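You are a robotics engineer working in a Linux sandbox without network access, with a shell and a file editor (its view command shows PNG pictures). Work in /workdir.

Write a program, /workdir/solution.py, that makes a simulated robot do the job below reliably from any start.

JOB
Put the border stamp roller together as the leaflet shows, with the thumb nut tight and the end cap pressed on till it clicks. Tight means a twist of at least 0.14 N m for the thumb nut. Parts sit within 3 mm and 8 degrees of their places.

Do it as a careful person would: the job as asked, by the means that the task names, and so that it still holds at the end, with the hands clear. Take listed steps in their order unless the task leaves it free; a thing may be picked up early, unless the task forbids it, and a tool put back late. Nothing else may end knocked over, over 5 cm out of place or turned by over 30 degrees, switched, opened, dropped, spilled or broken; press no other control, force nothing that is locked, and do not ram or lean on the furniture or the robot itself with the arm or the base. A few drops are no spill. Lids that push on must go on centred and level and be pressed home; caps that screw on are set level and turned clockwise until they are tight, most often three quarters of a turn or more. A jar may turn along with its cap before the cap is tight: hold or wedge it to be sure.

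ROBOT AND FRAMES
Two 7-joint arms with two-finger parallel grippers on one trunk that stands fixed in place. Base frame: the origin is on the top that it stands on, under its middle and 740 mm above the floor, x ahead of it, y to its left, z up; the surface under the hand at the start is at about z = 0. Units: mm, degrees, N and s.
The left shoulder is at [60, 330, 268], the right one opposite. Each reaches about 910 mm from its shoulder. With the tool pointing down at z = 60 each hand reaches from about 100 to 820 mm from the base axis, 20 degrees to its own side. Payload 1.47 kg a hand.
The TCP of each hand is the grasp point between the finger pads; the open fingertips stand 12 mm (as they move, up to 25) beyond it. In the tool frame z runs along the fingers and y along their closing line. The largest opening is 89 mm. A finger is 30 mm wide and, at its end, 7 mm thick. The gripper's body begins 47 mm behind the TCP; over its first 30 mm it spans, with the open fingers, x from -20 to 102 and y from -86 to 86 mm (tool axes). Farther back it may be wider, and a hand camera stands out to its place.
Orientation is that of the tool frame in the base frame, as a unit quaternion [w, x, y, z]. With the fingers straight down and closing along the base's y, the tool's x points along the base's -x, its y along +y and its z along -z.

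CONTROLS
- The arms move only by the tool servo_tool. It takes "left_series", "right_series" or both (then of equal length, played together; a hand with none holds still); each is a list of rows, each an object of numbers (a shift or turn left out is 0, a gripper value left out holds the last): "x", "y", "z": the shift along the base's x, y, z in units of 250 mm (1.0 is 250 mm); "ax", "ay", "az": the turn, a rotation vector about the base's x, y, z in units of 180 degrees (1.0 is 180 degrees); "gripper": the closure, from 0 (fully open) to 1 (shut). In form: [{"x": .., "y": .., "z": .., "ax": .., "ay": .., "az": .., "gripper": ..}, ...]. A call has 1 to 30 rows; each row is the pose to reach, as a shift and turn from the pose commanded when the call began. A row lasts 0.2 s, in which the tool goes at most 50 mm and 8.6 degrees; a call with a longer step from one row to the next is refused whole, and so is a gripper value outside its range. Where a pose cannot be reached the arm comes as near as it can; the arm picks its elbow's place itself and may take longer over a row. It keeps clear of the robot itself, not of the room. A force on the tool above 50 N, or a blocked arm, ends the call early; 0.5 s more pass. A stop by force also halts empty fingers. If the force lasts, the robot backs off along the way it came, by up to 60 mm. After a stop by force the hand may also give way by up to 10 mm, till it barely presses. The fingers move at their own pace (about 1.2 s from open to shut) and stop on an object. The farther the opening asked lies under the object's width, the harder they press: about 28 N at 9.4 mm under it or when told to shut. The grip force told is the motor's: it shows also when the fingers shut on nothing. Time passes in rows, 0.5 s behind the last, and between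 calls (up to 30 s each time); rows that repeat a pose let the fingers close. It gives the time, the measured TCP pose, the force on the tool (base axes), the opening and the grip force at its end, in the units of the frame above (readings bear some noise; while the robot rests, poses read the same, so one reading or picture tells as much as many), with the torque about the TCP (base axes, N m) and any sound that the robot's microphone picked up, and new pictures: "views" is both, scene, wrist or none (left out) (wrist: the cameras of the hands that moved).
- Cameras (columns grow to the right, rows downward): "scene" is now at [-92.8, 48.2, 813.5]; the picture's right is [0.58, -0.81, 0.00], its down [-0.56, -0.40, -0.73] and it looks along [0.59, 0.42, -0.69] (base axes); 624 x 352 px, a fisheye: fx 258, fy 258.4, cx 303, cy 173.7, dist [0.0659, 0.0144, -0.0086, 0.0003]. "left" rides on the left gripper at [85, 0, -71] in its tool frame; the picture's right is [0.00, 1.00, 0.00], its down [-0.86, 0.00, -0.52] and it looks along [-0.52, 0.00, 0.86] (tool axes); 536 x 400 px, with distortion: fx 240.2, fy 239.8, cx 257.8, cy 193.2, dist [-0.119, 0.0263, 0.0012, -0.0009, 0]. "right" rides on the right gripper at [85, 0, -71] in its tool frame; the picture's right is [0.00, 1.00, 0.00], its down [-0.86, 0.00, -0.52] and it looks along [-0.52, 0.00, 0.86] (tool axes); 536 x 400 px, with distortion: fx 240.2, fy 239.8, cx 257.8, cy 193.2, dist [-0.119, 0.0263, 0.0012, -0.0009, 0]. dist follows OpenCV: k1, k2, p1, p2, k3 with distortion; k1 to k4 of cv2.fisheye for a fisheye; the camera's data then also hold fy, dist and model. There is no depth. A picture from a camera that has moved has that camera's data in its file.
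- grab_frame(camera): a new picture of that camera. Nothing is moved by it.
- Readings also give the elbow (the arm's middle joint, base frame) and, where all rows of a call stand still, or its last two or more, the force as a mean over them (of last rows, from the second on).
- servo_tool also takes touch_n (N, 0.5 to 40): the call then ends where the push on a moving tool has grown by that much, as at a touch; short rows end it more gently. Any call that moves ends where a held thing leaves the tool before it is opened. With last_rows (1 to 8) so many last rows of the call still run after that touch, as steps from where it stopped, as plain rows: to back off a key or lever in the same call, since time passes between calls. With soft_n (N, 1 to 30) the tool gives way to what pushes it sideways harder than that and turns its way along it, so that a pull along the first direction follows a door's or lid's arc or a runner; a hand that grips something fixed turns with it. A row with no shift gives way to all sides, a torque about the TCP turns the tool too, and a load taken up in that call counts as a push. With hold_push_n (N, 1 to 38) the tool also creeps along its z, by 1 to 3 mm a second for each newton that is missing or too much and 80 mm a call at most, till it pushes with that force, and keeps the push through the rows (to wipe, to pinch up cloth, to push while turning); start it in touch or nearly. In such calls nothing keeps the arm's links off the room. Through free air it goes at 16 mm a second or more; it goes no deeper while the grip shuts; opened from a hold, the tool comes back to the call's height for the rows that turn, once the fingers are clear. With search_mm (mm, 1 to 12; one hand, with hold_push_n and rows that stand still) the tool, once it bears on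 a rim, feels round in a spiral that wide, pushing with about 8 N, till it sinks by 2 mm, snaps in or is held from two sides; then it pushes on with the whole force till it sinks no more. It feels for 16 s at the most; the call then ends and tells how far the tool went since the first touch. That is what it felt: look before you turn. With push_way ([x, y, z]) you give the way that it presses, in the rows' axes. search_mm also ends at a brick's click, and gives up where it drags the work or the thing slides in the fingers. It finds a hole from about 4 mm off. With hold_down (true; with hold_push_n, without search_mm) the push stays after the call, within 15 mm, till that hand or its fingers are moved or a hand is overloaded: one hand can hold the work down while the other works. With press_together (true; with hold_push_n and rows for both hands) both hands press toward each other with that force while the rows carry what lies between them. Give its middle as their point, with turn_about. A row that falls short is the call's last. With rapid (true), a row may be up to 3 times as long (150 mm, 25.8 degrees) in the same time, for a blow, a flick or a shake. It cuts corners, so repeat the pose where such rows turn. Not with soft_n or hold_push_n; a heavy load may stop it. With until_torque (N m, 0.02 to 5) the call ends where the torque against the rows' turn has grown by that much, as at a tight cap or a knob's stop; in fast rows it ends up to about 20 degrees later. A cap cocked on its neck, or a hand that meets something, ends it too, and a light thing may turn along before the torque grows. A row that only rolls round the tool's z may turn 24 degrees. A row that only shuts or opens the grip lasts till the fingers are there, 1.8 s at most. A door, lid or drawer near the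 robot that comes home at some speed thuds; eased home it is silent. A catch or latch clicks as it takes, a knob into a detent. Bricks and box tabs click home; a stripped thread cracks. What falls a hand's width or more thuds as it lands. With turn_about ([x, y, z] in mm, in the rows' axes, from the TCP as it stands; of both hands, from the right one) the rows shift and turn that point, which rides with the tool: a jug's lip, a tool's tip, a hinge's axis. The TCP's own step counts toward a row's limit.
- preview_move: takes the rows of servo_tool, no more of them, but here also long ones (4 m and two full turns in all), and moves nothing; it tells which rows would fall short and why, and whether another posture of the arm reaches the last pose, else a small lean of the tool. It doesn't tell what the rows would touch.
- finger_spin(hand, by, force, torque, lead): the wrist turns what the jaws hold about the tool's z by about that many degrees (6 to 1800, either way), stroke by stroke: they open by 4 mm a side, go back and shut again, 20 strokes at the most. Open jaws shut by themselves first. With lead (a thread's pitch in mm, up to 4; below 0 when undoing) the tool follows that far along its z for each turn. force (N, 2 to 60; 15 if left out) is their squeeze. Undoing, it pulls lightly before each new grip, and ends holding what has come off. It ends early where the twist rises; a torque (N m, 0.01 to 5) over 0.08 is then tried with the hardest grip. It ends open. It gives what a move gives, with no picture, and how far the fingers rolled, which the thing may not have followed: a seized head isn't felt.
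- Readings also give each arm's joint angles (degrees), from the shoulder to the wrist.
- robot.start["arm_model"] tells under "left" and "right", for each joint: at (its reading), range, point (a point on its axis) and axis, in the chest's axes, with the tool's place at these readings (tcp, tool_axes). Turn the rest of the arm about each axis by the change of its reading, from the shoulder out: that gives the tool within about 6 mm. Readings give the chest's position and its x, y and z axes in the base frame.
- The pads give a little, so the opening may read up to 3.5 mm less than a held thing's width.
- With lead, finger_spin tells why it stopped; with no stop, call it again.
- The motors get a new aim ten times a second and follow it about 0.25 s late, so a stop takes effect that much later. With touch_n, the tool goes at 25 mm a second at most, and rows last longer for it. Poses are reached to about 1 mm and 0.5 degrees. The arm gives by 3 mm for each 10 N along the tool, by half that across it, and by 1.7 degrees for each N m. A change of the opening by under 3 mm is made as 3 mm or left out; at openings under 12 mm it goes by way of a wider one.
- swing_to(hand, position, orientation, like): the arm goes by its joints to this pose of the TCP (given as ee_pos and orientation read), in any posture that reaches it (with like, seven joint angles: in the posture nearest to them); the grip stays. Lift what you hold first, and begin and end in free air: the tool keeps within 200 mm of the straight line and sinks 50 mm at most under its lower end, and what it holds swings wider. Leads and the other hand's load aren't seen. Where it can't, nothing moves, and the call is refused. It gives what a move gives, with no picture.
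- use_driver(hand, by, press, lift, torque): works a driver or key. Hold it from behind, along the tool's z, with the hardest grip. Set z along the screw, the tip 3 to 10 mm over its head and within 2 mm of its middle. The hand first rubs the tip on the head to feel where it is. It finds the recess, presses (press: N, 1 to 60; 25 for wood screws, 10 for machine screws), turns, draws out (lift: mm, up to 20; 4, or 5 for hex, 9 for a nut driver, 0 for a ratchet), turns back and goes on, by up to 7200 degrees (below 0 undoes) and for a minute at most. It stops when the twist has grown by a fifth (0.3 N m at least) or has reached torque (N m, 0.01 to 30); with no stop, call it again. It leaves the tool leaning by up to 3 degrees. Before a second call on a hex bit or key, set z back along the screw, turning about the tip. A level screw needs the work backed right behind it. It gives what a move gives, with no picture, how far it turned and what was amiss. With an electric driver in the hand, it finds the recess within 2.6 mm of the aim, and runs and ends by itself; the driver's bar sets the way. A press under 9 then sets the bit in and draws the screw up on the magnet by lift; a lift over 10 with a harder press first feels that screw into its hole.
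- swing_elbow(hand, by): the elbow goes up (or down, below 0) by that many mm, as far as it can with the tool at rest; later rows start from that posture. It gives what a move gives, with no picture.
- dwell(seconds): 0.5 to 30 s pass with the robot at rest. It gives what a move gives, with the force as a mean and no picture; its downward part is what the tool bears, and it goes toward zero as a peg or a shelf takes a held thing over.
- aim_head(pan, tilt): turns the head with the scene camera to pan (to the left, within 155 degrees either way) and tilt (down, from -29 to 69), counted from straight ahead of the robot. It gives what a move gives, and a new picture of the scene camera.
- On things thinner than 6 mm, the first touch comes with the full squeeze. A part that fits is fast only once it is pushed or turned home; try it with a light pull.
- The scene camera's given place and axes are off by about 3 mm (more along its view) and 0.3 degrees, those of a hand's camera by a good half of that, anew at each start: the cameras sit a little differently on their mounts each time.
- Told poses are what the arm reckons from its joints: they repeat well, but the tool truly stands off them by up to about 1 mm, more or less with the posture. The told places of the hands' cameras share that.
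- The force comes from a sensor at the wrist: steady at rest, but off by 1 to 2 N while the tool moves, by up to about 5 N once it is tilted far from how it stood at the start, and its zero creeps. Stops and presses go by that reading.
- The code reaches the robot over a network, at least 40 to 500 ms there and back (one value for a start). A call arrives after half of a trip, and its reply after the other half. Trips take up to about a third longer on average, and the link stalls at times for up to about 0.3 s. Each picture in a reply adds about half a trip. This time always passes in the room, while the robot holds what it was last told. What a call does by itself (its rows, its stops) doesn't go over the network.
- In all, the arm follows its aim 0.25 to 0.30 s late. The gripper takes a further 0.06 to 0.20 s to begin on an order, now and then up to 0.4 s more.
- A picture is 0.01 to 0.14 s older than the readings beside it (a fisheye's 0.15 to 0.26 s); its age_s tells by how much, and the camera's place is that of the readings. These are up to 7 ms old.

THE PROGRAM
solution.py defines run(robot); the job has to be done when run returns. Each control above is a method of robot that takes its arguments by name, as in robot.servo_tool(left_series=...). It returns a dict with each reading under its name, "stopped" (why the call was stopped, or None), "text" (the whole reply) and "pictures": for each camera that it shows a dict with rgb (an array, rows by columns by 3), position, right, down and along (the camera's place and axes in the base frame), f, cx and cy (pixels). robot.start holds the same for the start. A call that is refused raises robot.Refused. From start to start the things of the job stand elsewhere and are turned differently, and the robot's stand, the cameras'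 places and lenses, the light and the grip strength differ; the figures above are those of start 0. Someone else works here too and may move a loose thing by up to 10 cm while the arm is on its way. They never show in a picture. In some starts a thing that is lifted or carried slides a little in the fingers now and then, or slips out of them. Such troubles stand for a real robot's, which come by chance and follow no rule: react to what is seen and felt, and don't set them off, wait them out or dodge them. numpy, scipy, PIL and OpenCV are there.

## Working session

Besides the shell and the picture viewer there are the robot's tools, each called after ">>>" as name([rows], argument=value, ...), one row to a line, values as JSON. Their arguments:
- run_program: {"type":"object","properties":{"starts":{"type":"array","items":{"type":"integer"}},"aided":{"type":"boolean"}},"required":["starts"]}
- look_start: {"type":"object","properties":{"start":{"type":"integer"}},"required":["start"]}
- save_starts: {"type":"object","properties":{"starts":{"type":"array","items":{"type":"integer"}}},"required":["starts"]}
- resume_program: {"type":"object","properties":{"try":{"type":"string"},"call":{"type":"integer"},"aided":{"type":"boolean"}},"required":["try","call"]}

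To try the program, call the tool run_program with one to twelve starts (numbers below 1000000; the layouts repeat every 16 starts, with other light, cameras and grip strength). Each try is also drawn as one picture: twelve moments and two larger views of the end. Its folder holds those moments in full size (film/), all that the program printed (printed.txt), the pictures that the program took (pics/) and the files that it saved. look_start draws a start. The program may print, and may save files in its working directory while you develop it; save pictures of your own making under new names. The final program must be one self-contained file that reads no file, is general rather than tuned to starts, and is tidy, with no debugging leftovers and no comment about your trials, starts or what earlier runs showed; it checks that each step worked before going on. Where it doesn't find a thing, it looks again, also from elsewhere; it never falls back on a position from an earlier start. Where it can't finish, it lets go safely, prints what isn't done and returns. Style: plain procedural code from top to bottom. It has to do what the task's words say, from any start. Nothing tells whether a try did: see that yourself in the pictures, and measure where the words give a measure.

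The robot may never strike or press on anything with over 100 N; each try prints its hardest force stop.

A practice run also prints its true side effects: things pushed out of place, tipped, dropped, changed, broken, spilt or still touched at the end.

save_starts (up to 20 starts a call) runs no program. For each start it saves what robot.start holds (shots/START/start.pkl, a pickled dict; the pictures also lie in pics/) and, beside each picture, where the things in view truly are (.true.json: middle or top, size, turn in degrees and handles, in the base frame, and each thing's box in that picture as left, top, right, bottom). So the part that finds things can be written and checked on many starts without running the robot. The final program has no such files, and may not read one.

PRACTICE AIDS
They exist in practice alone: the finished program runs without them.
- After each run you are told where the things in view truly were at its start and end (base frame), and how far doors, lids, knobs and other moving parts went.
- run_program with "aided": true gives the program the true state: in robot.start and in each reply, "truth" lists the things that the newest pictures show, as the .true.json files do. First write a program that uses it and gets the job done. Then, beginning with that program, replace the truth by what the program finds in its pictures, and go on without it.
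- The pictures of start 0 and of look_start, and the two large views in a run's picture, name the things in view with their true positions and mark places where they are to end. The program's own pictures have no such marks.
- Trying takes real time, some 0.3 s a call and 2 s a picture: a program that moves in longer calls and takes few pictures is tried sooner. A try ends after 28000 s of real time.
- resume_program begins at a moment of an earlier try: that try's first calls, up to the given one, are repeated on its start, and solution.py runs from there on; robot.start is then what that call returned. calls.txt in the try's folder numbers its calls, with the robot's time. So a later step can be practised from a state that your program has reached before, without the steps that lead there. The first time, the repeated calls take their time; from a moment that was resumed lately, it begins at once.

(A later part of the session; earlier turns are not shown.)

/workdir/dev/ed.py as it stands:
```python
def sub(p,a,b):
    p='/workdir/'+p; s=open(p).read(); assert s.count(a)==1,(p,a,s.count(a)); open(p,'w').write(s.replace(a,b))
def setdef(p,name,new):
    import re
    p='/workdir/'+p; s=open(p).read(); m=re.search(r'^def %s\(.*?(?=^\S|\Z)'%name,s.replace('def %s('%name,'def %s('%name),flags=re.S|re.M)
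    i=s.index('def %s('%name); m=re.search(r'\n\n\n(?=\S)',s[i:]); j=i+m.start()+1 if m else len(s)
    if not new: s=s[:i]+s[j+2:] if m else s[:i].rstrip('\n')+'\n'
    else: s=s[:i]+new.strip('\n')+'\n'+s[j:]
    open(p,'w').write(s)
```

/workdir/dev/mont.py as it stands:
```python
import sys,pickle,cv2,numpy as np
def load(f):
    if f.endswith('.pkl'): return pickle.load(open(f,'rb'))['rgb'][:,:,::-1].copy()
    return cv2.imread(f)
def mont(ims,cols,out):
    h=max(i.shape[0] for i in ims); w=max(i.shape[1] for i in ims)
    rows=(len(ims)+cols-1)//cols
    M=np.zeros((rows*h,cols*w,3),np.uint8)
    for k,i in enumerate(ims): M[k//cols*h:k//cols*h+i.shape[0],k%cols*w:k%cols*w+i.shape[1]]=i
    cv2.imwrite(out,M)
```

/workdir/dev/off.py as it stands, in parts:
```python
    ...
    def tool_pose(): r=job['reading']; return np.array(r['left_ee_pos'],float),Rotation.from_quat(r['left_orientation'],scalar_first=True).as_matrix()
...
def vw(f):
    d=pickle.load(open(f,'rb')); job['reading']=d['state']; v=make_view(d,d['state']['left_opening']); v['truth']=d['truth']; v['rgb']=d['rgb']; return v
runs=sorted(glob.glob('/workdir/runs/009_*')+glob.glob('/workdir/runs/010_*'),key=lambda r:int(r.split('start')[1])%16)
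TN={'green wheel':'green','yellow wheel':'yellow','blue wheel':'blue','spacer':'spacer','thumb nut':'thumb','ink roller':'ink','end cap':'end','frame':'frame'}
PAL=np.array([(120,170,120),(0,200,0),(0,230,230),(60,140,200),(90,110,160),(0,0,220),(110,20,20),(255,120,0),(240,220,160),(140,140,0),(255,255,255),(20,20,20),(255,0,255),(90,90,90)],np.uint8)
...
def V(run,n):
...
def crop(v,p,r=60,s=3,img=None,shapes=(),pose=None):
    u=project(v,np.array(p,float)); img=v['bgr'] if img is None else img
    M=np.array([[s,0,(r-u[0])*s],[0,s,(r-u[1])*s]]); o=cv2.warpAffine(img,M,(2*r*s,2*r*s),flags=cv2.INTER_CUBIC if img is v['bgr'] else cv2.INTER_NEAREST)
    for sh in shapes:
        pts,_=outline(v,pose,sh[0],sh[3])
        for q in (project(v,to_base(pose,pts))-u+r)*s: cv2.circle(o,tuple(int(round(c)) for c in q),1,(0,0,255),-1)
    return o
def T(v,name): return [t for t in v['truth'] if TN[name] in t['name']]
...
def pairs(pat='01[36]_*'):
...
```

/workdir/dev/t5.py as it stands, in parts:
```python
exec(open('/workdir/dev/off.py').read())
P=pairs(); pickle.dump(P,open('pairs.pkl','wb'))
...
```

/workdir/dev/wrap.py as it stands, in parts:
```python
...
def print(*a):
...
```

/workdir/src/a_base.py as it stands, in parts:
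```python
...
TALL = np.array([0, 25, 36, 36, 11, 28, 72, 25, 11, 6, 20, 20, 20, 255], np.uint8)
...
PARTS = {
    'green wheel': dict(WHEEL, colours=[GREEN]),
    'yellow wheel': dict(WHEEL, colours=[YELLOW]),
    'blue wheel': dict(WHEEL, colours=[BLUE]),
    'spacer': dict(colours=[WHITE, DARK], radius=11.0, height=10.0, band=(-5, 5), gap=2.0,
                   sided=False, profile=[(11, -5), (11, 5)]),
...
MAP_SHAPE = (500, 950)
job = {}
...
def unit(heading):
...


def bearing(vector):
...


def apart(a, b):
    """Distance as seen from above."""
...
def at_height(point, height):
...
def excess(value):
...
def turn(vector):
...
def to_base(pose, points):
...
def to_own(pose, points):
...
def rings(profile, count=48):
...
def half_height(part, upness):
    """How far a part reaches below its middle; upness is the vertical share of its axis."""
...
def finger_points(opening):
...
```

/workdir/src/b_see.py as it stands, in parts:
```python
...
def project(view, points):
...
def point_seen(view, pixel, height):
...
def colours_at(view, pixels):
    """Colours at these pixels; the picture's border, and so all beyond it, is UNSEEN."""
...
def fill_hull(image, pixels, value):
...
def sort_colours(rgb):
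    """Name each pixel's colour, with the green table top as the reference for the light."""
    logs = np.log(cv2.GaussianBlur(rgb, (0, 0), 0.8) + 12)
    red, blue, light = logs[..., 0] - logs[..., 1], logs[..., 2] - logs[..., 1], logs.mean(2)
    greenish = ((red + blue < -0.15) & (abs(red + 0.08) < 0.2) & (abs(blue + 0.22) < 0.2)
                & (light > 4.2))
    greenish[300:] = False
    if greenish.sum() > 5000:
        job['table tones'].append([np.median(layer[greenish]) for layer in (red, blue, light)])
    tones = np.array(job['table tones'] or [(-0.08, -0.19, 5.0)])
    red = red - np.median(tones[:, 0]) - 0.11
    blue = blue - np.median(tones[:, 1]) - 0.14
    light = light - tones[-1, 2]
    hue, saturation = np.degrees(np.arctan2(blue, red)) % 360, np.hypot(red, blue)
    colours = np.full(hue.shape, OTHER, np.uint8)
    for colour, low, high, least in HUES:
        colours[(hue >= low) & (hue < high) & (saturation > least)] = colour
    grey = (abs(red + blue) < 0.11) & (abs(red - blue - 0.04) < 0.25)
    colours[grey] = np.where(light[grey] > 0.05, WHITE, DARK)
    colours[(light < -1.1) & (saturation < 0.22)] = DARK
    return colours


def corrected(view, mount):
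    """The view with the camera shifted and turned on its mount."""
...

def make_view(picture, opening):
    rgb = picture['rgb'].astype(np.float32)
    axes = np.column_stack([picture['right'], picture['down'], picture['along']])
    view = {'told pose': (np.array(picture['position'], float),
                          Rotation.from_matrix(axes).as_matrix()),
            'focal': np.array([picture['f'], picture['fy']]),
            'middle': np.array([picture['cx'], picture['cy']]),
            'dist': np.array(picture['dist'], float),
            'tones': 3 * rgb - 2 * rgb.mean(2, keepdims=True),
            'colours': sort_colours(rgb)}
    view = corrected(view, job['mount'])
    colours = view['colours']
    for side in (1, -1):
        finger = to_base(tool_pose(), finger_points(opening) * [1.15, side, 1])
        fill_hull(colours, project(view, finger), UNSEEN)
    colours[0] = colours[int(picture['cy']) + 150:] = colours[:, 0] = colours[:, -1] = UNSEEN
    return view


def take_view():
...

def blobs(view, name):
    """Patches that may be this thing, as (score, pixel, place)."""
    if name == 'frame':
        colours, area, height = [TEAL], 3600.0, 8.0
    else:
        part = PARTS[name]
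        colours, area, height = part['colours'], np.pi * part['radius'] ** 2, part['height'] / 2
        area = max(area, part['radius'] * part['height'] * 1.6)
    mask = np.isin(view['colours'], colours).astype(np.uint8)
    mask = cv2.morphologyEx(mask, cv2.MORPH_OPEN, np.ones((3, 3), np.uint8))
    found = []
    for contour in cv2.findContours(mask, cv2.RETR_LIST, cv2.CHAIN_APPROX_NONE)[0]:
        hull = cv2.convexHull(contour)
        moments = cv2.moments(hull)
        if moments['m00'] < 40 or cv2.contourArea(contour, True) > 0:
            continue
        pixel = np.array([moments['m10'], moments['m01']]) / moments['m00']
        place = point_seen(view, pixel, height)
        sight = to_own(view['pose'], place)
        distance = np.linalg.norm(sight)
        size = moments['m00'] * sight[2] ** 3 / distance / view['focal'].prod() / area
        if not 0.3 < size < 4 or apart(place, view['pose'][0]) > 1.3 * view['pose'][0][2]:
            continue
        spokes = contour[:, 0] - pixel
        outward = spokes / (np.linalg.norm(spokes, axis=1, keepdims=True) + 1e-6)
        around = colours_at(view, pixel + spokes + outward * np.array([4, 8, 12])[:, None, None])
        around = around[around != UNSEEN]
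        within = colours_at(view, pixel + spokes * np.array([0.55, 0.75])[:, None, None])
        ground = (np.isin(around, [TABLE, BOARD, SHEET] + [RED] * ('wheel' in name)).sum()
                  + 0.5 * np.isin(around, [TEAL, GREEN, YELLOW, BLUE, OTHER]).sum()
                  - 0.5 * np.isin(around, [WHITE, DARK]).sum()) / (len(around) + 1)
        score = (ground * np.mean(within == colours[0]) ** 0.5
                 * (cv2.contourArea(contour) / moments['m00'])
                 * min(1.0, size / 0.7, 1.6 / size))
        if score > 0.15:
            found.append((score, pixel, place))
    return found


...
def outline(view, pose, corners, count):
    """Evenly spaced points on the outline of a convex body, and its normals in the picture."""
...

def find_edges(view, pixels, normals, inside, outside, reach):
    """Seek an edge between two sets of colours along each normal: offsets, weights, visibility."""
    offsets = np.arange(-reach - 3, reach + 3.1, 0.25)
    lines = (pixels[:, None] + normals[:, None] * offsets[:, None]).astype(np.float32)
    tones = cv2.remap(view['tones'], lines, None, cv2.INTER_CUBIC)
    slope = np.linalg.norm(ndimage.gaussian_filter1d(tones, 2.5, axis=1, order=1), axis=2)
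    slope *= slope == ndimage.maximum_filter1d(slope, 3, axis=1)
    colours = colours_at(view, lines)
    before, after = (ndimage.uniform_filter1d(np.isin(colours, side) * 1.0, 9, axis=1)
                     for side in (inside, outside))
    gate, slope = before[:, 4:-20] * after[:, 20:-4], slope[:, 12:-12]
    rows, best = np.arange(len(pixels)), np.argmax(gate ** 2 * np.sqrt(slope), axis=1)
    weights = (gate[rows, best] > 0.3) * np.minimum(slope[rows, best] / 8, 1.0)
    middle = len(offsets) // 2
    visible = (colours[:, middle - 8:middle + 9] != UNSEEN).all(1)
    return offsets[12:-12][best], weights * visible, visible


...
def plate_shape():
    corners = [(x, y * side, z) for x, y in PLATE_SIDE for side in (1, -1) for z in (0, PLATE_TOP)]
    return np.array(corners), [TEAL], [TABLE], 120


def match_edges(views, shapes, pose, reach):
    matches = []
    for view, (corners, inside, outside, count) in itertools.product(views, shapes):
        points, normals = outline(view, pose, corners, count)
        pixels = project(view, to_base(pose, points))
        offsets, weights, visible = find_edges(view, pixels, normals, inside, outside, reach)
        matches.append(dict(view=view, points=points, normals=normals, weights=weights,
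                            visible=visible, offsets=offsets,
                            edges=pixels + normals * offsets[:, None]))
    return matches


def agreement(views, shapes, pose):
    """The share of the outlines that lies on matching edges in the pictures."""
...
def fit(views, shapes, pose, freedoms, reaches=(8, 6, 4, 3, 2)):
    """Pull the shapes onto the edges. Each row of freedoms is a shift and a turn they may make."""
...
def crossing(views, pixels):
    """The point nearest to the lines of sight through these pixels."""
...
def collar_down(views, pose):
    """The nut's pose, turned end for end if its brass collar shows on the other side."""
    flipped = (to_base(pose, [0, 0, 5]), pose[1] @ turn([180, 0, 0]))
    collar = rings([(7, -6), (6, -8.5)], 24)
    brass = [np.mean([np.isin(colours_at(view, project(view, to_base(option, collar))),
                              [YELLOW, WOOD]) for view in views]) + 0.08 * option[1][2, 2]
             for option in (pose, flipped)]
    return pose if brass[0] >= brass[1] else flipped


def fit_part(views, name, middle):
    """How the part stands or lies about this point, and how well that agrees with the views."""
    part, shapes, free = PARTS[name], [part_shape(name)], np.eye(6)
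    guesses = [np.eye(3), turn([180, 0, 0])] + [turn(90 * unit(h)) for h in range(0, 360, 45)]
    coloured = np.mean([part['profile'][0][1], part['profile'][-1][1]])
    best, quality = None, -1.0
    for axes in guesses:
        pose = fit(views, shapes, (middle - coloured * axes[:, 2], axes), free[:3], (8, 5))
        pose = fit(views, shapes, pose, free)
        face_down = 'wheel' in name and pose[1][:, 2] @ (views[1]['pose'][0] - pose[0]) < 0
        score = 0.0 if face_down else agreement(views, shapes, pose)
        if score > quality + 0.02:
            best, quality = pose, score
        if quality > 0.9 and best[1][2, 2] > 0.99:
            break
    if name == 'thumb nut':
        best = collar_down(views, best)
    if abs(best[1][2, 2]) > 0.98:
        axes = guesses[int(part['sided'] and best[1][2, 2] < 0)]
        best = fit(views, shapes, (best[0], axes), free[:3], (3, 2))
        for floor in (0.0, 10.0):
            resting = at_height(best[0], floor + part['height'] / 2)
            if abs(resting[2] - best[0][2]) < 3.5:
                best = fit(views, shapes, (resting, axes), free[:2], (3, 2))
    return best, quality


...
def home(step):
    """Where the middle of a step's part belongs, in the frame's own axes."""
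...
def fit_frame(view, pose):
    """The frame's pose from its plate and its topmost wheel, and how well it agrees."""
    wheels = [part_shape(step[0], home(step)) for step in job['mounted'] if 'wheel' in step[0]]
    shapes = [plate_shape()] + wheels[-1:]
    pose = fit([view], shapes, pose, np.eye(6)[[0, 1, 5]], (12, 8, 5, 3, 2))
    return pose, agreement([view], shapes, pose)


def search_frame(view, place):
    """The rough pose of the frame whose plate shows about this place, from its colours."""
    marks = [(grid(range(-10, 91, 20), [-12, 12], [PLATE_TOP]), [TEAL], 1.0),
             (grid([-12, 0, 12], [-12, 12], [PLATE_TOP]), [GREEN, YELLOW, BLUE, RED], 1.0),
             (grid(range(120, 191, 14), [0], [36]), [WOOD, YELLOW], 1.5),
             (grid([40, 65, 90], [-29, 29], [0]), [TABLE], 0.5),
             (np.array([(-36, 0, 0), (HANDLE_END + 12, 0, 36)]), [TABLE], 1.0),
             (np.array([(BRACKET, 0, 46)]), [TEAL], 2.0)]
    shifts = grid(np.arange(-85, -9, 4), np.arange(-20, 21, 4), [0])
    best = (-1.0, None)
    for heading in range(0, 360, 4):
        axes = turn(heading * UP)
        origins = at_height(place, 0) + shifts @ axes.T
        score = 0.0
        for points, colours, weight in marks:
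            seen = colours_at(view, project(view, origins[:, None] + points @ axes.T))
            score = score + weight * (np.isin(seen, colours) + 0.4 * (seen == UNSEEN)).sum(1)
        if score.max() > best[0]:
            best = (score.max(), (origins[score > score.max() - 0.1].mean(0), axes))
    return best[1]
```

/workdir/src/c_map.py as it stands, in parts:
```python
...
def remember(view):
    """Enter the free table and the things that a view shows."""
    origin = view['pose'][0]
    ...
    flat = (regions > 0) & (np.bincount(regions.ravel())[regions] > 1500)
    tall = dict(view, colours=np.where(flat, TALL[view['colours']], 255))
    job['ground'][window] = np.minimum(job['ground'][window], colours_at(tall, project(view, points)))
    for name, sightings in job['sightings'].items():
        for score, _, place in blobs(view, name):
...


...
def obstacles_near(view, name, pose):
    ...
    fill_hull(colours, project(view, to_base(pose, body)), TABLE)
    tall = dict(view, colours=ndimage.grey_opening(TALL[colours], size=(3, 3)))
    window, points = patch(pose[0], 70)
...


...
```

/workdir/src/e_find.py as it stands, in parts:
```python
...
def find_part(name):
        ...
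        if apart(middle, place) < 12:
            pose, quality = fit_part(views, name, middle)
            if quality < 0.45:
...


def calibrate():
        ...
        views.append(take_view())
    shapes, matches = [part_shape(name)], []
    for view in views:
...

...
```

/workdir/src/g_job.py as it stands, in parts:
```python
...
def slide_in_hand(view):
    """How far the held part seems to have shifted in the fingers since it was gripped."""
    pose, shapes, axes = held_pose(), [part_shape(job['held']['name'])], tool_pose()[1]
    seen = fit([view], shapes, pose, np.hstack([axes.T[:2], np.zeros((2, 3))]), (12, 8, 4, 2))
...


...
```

View /tmp/m.png

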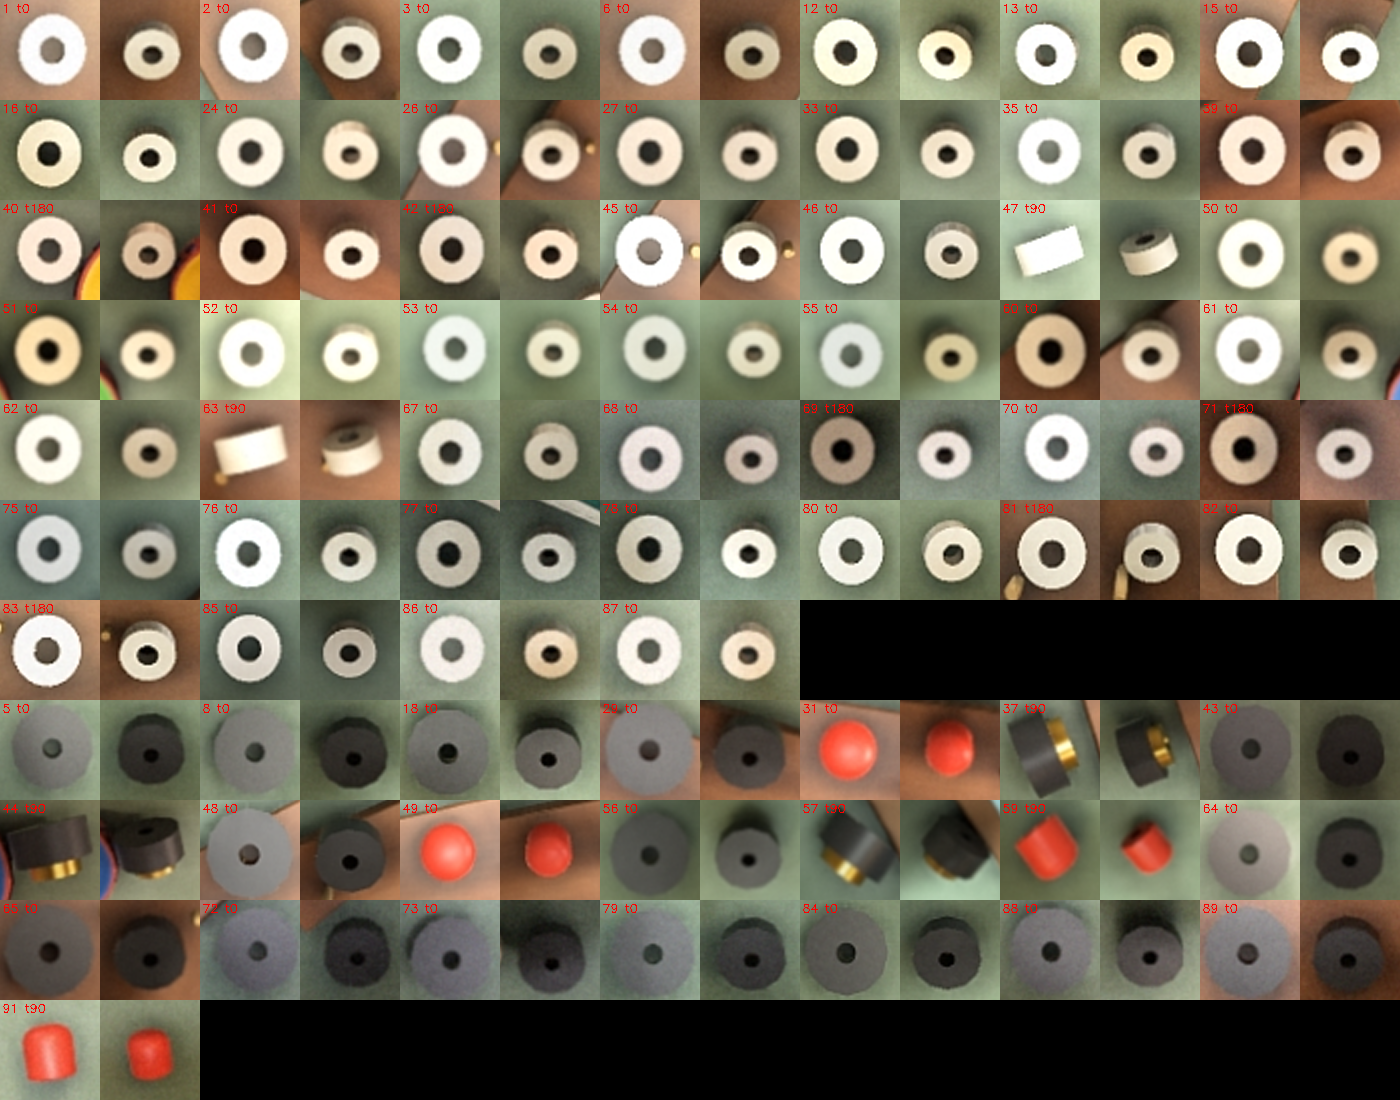

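```bash
cd /workdir && python3 - <<'E'
exec(open('dev/ed.py').read())
B='src/b_see.py'
setdef(B,'colours_at','''
def sample(image, pixels):
    """An image's values at these pixels; beyond it, those of its border."""
    pixels = np.rint(pixels).astype(int)
    return image[pixels[..., 1].clip(0, image.shape[0] - 1), pixels[..., 0].clip(0, image.shape[1] - 1)]
''')
sub(B,'''"""Name each pixel's colour, with the green table top as the reference for the light."""''','''"""Each pixel's colour, judged against the green table top, and the pale spots."""''')
sub(B,"""    colours[(light < -1.1) & (saturation < 0.22)] = DARK
    return colours
""","""    relief = logs.mean(2) - cv2.medianBlur(np.uint8(40 * logs.mean(2)), 61) / 40
    colours[(relief < -0.5) & np.isin(colours, [TABLE, OTHER])] = DARK
    return colours, (relief > 0.12) & (abs(red + blue + 0.05) < 0.3) & (abs(red - blue - 0.2) < 0.45)
""")
setdef(B,'make_view','''
def make_view(picture, opening):
    rgb = picture['rgb'].astype(np.float32)
    axes = Rotation.from_matrix(np.column_stack([picture[k] for k in ('right', 'down', 'along')]))
    colours, pale = sort_colours(rgb)
    view = corrected({'told pose': (np.array(picture['position'], float), axes.as_matrix()),
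                      'focal': np.array([picture['f'], picture['fy']]),
                      'middle': np.array([picture['cx'], picture['cy']]),
                      'dist': np.array(picture['dist'], float),
                      'tones': 3 * rgb - 2 * rgb.mean(2, keepdims=True),
                      'colours': colours}, job['mount'])
    for side in (1, -1):
        finger = to_base(tool_pose(), finger_points(opening) * [1.15, side, 1])
        fill_hull(colours, project(view, finger), UNSEEN)
    colours[0] = colours[int(picture['cy']) + 150:] = colours[:, 0] = colours[:, -1] = UNSEEN
    view['masks'] = {name: np.isin(colours, part['colours']) for name, part in PARTS.items()}
    view['masks'].update(frame=colours == TEAL, spacer=pale & (colours != UNSEEN))
    return view
''')
setdef(B,'blobs','''
def blobs(view, name):
    """Patches that may be this thing, as (score, pixel, place)."""
    if name == 'frame':
        area, height = 3600.0, 8.0
    else:
        radius, height = PARTS[name]['radius'], PARTS[name]['height'] / 2
        area = np.pi * radius * max(radius, height)
    colours, mask = view['colours'], view['masks'][name].astype(np.uint8)
    typical = np.isin(colours, [DARK, YELLOW, WOOD]) if name == 'thumb nut' else mask
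    mask = cv2.morphologyEx(mask, cv2.MORPH_OPEN, np.ones((3, 3), np.uint8))
    found = []
    for contour in cv2.findContours(mask, cv2.RETR_LIST, cv2.CHAIN_APPROX_NONE)[0]:
        hull = cv2.convexHull(contour)
        moments = cv2.moments(hull)
        if moments['m00'] < 40 or cv2.contourArea(contour, True) > 0:
            continue
        pixel = np.array([moments['m10'], moments['m01']]) / moments['m00']
        place = point_seen(view, pixel, height)
        sight = to_own(view['pose'], place)
        size = moments['m00'] * sight[2] ** 3 / np.linalg.norm(sight) / view['focal'].prod() / area
        if not 0.3 < size < 4 or apart(place, view['pose'][0]) > 1.3 * view['pose'][0][2]:
            continue
        spokes = contour[:, 0] - pixel
        outward = spokes / (np.linalg.norm(spokes, axis=1, keepdims=True) + 1e-6)
        around = sample(colours, pixel + spokes + outward * np.array([4, 8, 12])[:, None, None])
        around = around[around != UNSEEN]
        ground = (np.isin(around, [TABLE, BOARD, SHEET] + [RED] * ('wheel' in name)).sum()
                  + 0.5 * np.isin(around, [TEAL, GREEN, YELLOW, BLUE, OTHER]).sum()
                  - 0.5 * np.sum(around == WHITE)) / (len(around) + 1)
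        within = sample(typical, pixel + spokes * np.array([0.55, 0.75])[:, None, None])
        score = (ground * within.mean() ** 0.5 * cv2.contourArea(contour) / moments['m00']
                 * min(1.0, size / 0.7, 1.6 / size))
        if score > 0.15:
            found.append((score, pixel, place))
    return found
''')
setdef(B,'find_edges','''
def find_edges(view, name, pixels, normals, reach):
    """Seek a thing's edge along each normal: offsets, weights and visibility."""
    offsets = np.arange(-reach - 3, reach + 3.1, 0.25)
    lines = (pixels[:, None] + normals[:, None] * offsets[:, None]).astype(np.float32)
    tones = cv2.remap(view['tones'], lines, None, cv2.INTER_CUBIC)
    slope = np.linalg.norm(ndimage.gaussian_filter1d(tones, 2.5, axis=1, order=1), axis=2)
    slope *= slope == ndimage.maximum_filter1d(slope, 3, axis=1)
    colours, inside = sample(view['colours'], lines), sample(view['masks'][name], lines)
    outside = colours == TABLE if name == 'frame' else ~inside & (colours != UNSEEN)
    before, after = (ndimage.uniform_filter1d(1.0 * side, 9, axis=1) for side in (inside, outside))
    gate, slope = before[:, 4:-20] * after[:, 20:-4], slope[:, 12:-12]
    rows, best = np.arange(len(pixels)), np.argmax(gate ** 2 * np.sqrt(slope), axis=1)
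    weights = (gate[rows, best] > 0.3) * np.minimum(slope[rows, best] / 8, 1.0)
    middle = len(offsets) // 2
    visible = (colours[:, middle - 8:middle + 9] != UNSEEN).all(1)
    return offsets[12:-12][best], weights * visible, visible
''')
setdef(B,'part_shape','''
def part_shape(name, axes, middle=(0, 0, 0)):
    """A shape is a name and corners. Of a spacer, only the half that faces the light stands out."""
    corners = rings(PARTS[name]['profile'])
    return name, (corners[corners @ axes[2] > -1] if name == 'spacer' else corners) + middle
''')
sub(B,"    return np.array(corners), [TEAL], [TABLE], 120","    return 'frame', np.array(corners)")
sub(B,"""    for view, (corners, inside, outside, count) in itertools.product(views, shapes):
        points, normals = outline(view, pose, corners, count)
""","""    for view, (name, corners) in itertools.product(views, shapes):
        points, normals = outline(view, pose, corners, 120 if name == 'frame' else 60)
""")
sub(B,"find_edges(view, pixels, normals, inside, outside, reach)","find_edges(view, name, pixels, normals, reach)")
sub(B,"np.isin(colours_at(view, project(view, to_base(option, collar))),","np.isin(sample(view['colours'], project(view, to_base(option, collar))),")
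sub(B,"seen = colours_at(view, project","seen = sample(view['colours'], project")
sub(B,"part_shape(step[0], home(step))","part_shape(step[0], pose[1], home(step))")
setdef(B,'fit_part','''
def fit_part(views, name, middle):
    """How the part stands or lies about this point, and how well that agrees with the views.

    Standing and lying level are likelier than leaning, and so is resting on the table.
    """
    part, free, options = PARTS[name], np.eye(6), []
    guesses = [np.eye(3)] + [turn([180, 0, 0])] * part['sided']
    for axes in guesses + [turn(90 * unit(heading)) for heading in range(0, 360, 45)]:
        shapes = [part_shape(name, axes)]
        pose = fit(views, shapes, (middle - axes @ shapes[0][1].mean(0), axes), free[:3], (8, 5))
        level = fit(views, shapes, pose, free[[0, 1, 2, 5]])
        for pose, doubt in ((level, 0.0), (fit(views, shapes, level, free), 0.15)):
            if 'wheel' not in name or pose[1][:, 2] @ (views[1]['pose'][0] - pose[0]) > 0:
                quality = agreement(views, shapes, pose)
                sunk = excess(half_height(part, pose[1][2, 2]) - pose[0][2] - 3)
                options.append((quality - doubt - 0.03 * sunk + 0.03 * axes[2, 2], quality, pose))
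    _, quality, pose = max(options, key=lambda option: option[0])
    if name == 'thumb nut':
        pose = collar_down(views, pose)
    for floor in (0.0, 10.0):
        resting = at_height(pose[0], floor + half_height(part, pose[1][2, 2]))
        if abs(resting[2] - pose[0][2]) < 3.5:
            pose = fit(views, [part_shape(name, pose[1])], (resting, pose[1]), free[:2], (3, 2))
    return pose, quality
''')
C='src/c_map.py'
sub(C,"""    tall = dict(view, colours=np.where(flat, TALL[view['colours']], 255))
    job['ground'][window] = np.minimum(job['ground'][window], colours_at(tall, project(view, points)))
""","""    seen = sample(np.where(flat, TALL[view['colours']], 255), project(view, points))
    job['ground'][window] = np.minimum(job['ground'][window], seen)
""")
sub(C,"tall = dict(view, colours=ndimage.grey_opening(TALL[colours], size=(3, 3)))","tall = ndimage.grey_opening(TALL[colours], size=(3, 3))")
sub(C,"colours_at(tall,","sample(tall,")
sub('src/e_find.py',"[part_shape(name)]","[part_shape(name, pose[1])]")
sub('src/f_grasp.py',"[part_shape(name)]","[part_shape(name, pose[1])]")
sub('src/g_job.py',"[part_shape(job['held']['name'])]","[part_shape(job['held']['name'], np.eye(3))]")
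sub('src/g_job.py',"[part_shape(name)]","[part_shape(name, np.eye(3))]")
sub('src/a_base.py',"'spacer': dict(colours=[WHITE, DARK]","'spacer': dict(colours=[WHITE]")
sub('dev/off.py',"outline(v,pose,sh[0],sh[3])","outline(v,pose,sh[1],60)")
E
cat > dev/t6.py <<'E'
exec(open('/workdir/dev/off.py').read())
P=pickle.load(open('/workdir/dev/pairs.pkl','rb')); Q={}; t0=time.time()
for i,(r,n,name,t) in enumerate(P):
    if len(sys.argv)>1 and str(i) not in sys.argv[1:] and name not in sys.argv[1:]: continue
    views=[V(r,n),V(r,n+1)]; place=np.array(t['centre']); prs=[]
    for pair in itertools.product(*[blobs(view, name) for view in views]):
        middle = crossing(views, [blob[1] for blob in pair]); mismatch = np.linalg.norm(project(views[0], middle) - pair[0][1])
        if mismatch < 8 and -15 < middle[2] < 110 and apart(middle, place) < 70: prs.append((pair[0][0] + pair[1][0] - mismatch / 20 - apart(middle, place) / 60, middle,pair[0][0],pair[1][0]))
    if not prs: print(i,name,'NO PAIR'); continue
    b=max(prs,key=lambda e:e[0]); pose,q=fit_part(views,name,b[1]); tilt=np.degrees(np.arccos(pose[1][2,2].clip(-1,1))); tt=t['tilt']
    if not PARTS[name]['sided']: tilt=min(tilt,180-tilt); tt=min(tt,180-tt)
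    e=pose[0]-place; Q.setdefault(name,[]).append((q,min(b[2:])))
    if abs(tilt-tt)>4 or apart(e,[0,0])>1.8 or abs(e[2])>1.5 or q<0.7 or 5<tt<175 or min(b[2:])<0.4: print(i,name,'true tilt',tt,'yaw',t['yaw'],'fit %.0f @%.0f'%(tilt,bearing(pose[1][:,2])),e,'q%.2f blobs %.2f %.2f'%(q,*b[2:]))
for k,v in Q.items(): print(k,len(v),np.percentile(v,[0,10,50],axis=0).T.ravel())
print(time.time()-t0)
E
cd dev; python3 t6.py
```

```text
19 ink roller true tilt 90 yaw -174.0 fit 90 @-84 [-0.4   0.17  0.  ] q0.99 blobs 0.88 0.84
20 ink roller true tilt 90 yaw -174.0 fit 90 @-84 [-0.69  0.4   0.  ] q0.99 blobs 0.89 0.83
37 thumb nut true tilt 90 yaw 5.0 fit 90 @95 [0.5  1.27 0.  ] q0.74 blobs 0.58 0.58
44 thumb nut true tilt 90 yaw 89.0 fit 90 @-1 [0.21 0.07 0.  ] q0.72 blobs 0.61 0.70
47 spacer true tilt 90 yaw -106.0 fit 90 @-17 [0.18 0.45 1.  ] q0.86 blobs 0.72 0.79
53 spacer true tilt 0 yaw 0.0 fit 0 @0 [-1.86  0.07  0.  ] q0.98 blobs 0.98 0.97
54 spacer true tilt 0 yaw 115.0 fit 0 @0 [-1.77  0.73  0.  ] q1.00 blobs 0.97 0.97
57 thumb nut true tilt 90 yaw 21.0 fit 90 @-68 [-0.6  -1.03  0.  ] q0.74 blobs 0.67 0.87
59 end cap true tilt 90 yaw 169.0 fit 90 @-100 [-0.26  0.16  0.  ] q0.96 blobs 0.96 0.92
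63 spacer true tilt 90 yaw -53.0 fit 90 @-143 [ 0.45 -0.07  1.  ] q0.79 blobs 0.85 0.77
68 spacer true tilt 0 yaw -35.0 fit 0 @0 [-1.5   2.11  0.  ] q0.99 blobs 0.98 0.97
69 spacer true tilt 0 yaw 52.0 fit 0 @0 [-2.67  0.05  0.  ] q1.00 blobs 0.90 0.95
70 spacer true tilt 0 yaw 135.0 fit 0 @0 [-2.6   0.69  0.  ] q0.99 blobs 0.98 0.98
71 spacer true tilt 0 yaw 142.0 fit 0 @0 [-1.44  1.93  0.  ] q0.99 blobs 0.98 0.97
72 thumb nut true tilt 0 yaw -180.0 fit 0 @0 [-2.04  1.62 -0.5 ] q0.87 blobs 0.94 0.95
73 thumb nut true tilt 0 yaw -135.0 fit 0 @0 [-2.42  0.3  -0.5 ] q0.76 blobs 0.89 0.80
74 end cap true tilt 0 yaw -11.0 fit 0 @0 [-3.11  1.31  0.  ] q0.93 blobs 0.98 0.96
89 thumb nut true tilt 0 yaw 172.0 fit 0 @0 [ 0.63 -0.42 -0.5 ] q0.40 blobs 0.49 0.98
91 end cap true tilt 90 yaw -49.0 fit 90 @-139 [ 0.36 -0.38  0.  ] q0.99 blobs 0.97 0.79
green wheel 4 [0.93 0.94 0.97 0.81 0.81 0.83]
spacer 46 [0.79 0.87 0.98 0.62 0.74 0.95]
yellow wheel 4 [0.78 0.81 0.92 0.78 0.78 0.82]
thumb nut 18 [0.4  0.73 0.83 0.49 0.59 0.96]
blue wheel 4 [0.95 0.96 0.97 0.67 0.69 0.74]
ink roller 6 [0.99 0.99 0.99 0.7  0.75 0.83]
end cap 10 [0.93 0.95 0.99 0.6  0.71 0.94]
25.92050004005432
```

```bash
cd /workdir/dev && cat > t7.py <<'E'
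exec(open('/workdir/dev/off.py').read())
P=pickle.load(open('/workdir/dev/pairs.pkl','rb')); ims=[]
for i in map(int,sys.argv[1:]):
    r,n,name,t=P[i]; v=V(r,n); a=crop(v,t['centre'],65,2); cv2.putText(a,str(i),(2,14),0,0.5,(0,0,255),1); ims+=[a,crop(v,t['centre'],65,2,PAL[v['colours']])]
mont(ims,6,'/tmp/m.png')
E
python3 t7.py 89 26 45 1 83 29 48 60 81
cat > t8.py <<'E'
exec(open('/workdir/dev/off.py').read())
for r in sorted(glob.glob('/workdir/runs/'+sys.argv[1])):
    names=['frame',*PARTS]; job.update({'ground': np.full(MAP_SHAPE, 255, np.uint8),'sightings': {name: [] for name in names}, 'misses': {name: [] for name in names},'frame':None})
    tr={}
    for n in range(1,9):
        v=V(os.path.basename(r),n)
        if v['pose'][0][2]<300: break
        remember(v)
        for t in v['truth']: tr[(t['name'],round(t['centre'][0]/5),round(t['centre'][1]/5))]=t
    o=[]
    for nm in names:
        ts=[t['centre'] for t in tr.values() if TN[nm] in t['name']]; S=job['sightings'][nm]; lim=80 if nm=='frame' else 20
        good=[max([s for s,p in S if apart(p,c)<lim],default=0) for c in ts]; bad=max([(s,tuple(p[:2].round().tolist())) for s,p in S if all(apart(p,c)>=lim for c in ts)],default=(0,None))
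        if min(good,default=0)<0.55 or bad[0]>min(good)-0.2: o.append('%s %s false %.2f %s'%(nm,np.array(good),*bad))
    print(r[-7:],o)
E
python3 t8.py '01[36]_*'
```

```text
_start1 ['spacer [0.8  0.83] false 0.71 (356.0, -96.0)', 'thumb nut [0.83] false 0.67 (56.0, -1.0)']
start15 ['spacer [0.82 0.77] false 0.61 (326.0, -112.0)']
_start3 ['frame [0.52] false 0.00 None', 'blue wheel [0.5] false 0.00 None']
_start6 []
start17 ['spacer [0.8  0.83] false 0.67 (396.0, -62.0)']
start19 ['frame [0.51] false 0.00 None']
start20 ['blue wheel [0.41] false 0.00 None', 'spacer [0.84 0.82] false 0.70 (310.0, 359.0)']
start23 ['spacer [0.83 0.84] false 0.74 (263.0, -168.0)', 'thumb nut [0.82] false 0.70 (61.0, -0.0)']
start25 ['blue wheel [0.55] false 0.00 None', 'spacer [0.8  0.84] false 0.69 (247.0, -119.0)']
start26 ['blue wheel [0.53] false 0.00 None', 'spacer [0.83 0.78] false 0.66 (381.0, -109.0)']
start27 ['blue wheel [0.53] false 0.00 None', 'spacer [0.85 0.84] false 0.70 (198.0, -82.0)', 'thumb nut [0.82] false 0.64 (56.0, -2.0)']
start29 ['blue wheel [0.46] false 0.00 None']
start30 ['blue wheel [0.53] false 0.00 None', 'spacer [0.84 0.8 ] false 0.62 (451.0, 260.0)']
start31 ['spacer [0.82 0.78] false 0.65 (326.0, -109.0)']
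start32 ['frame [0.56] false 0.38 (268.0, -77.0)', 'blue wheel [0.49] false 0.00 None', 'spacer [0.83 0.83] false 0.72 (238.0, 465.0)', 'thumb nut [0.83] false 0.73 (63.0, -1.0)']
start44 ['blue wheel [0.54] false 0.00 None', 'thumb nut [0.83] false 0.65 (55.0, 1.0)']
```

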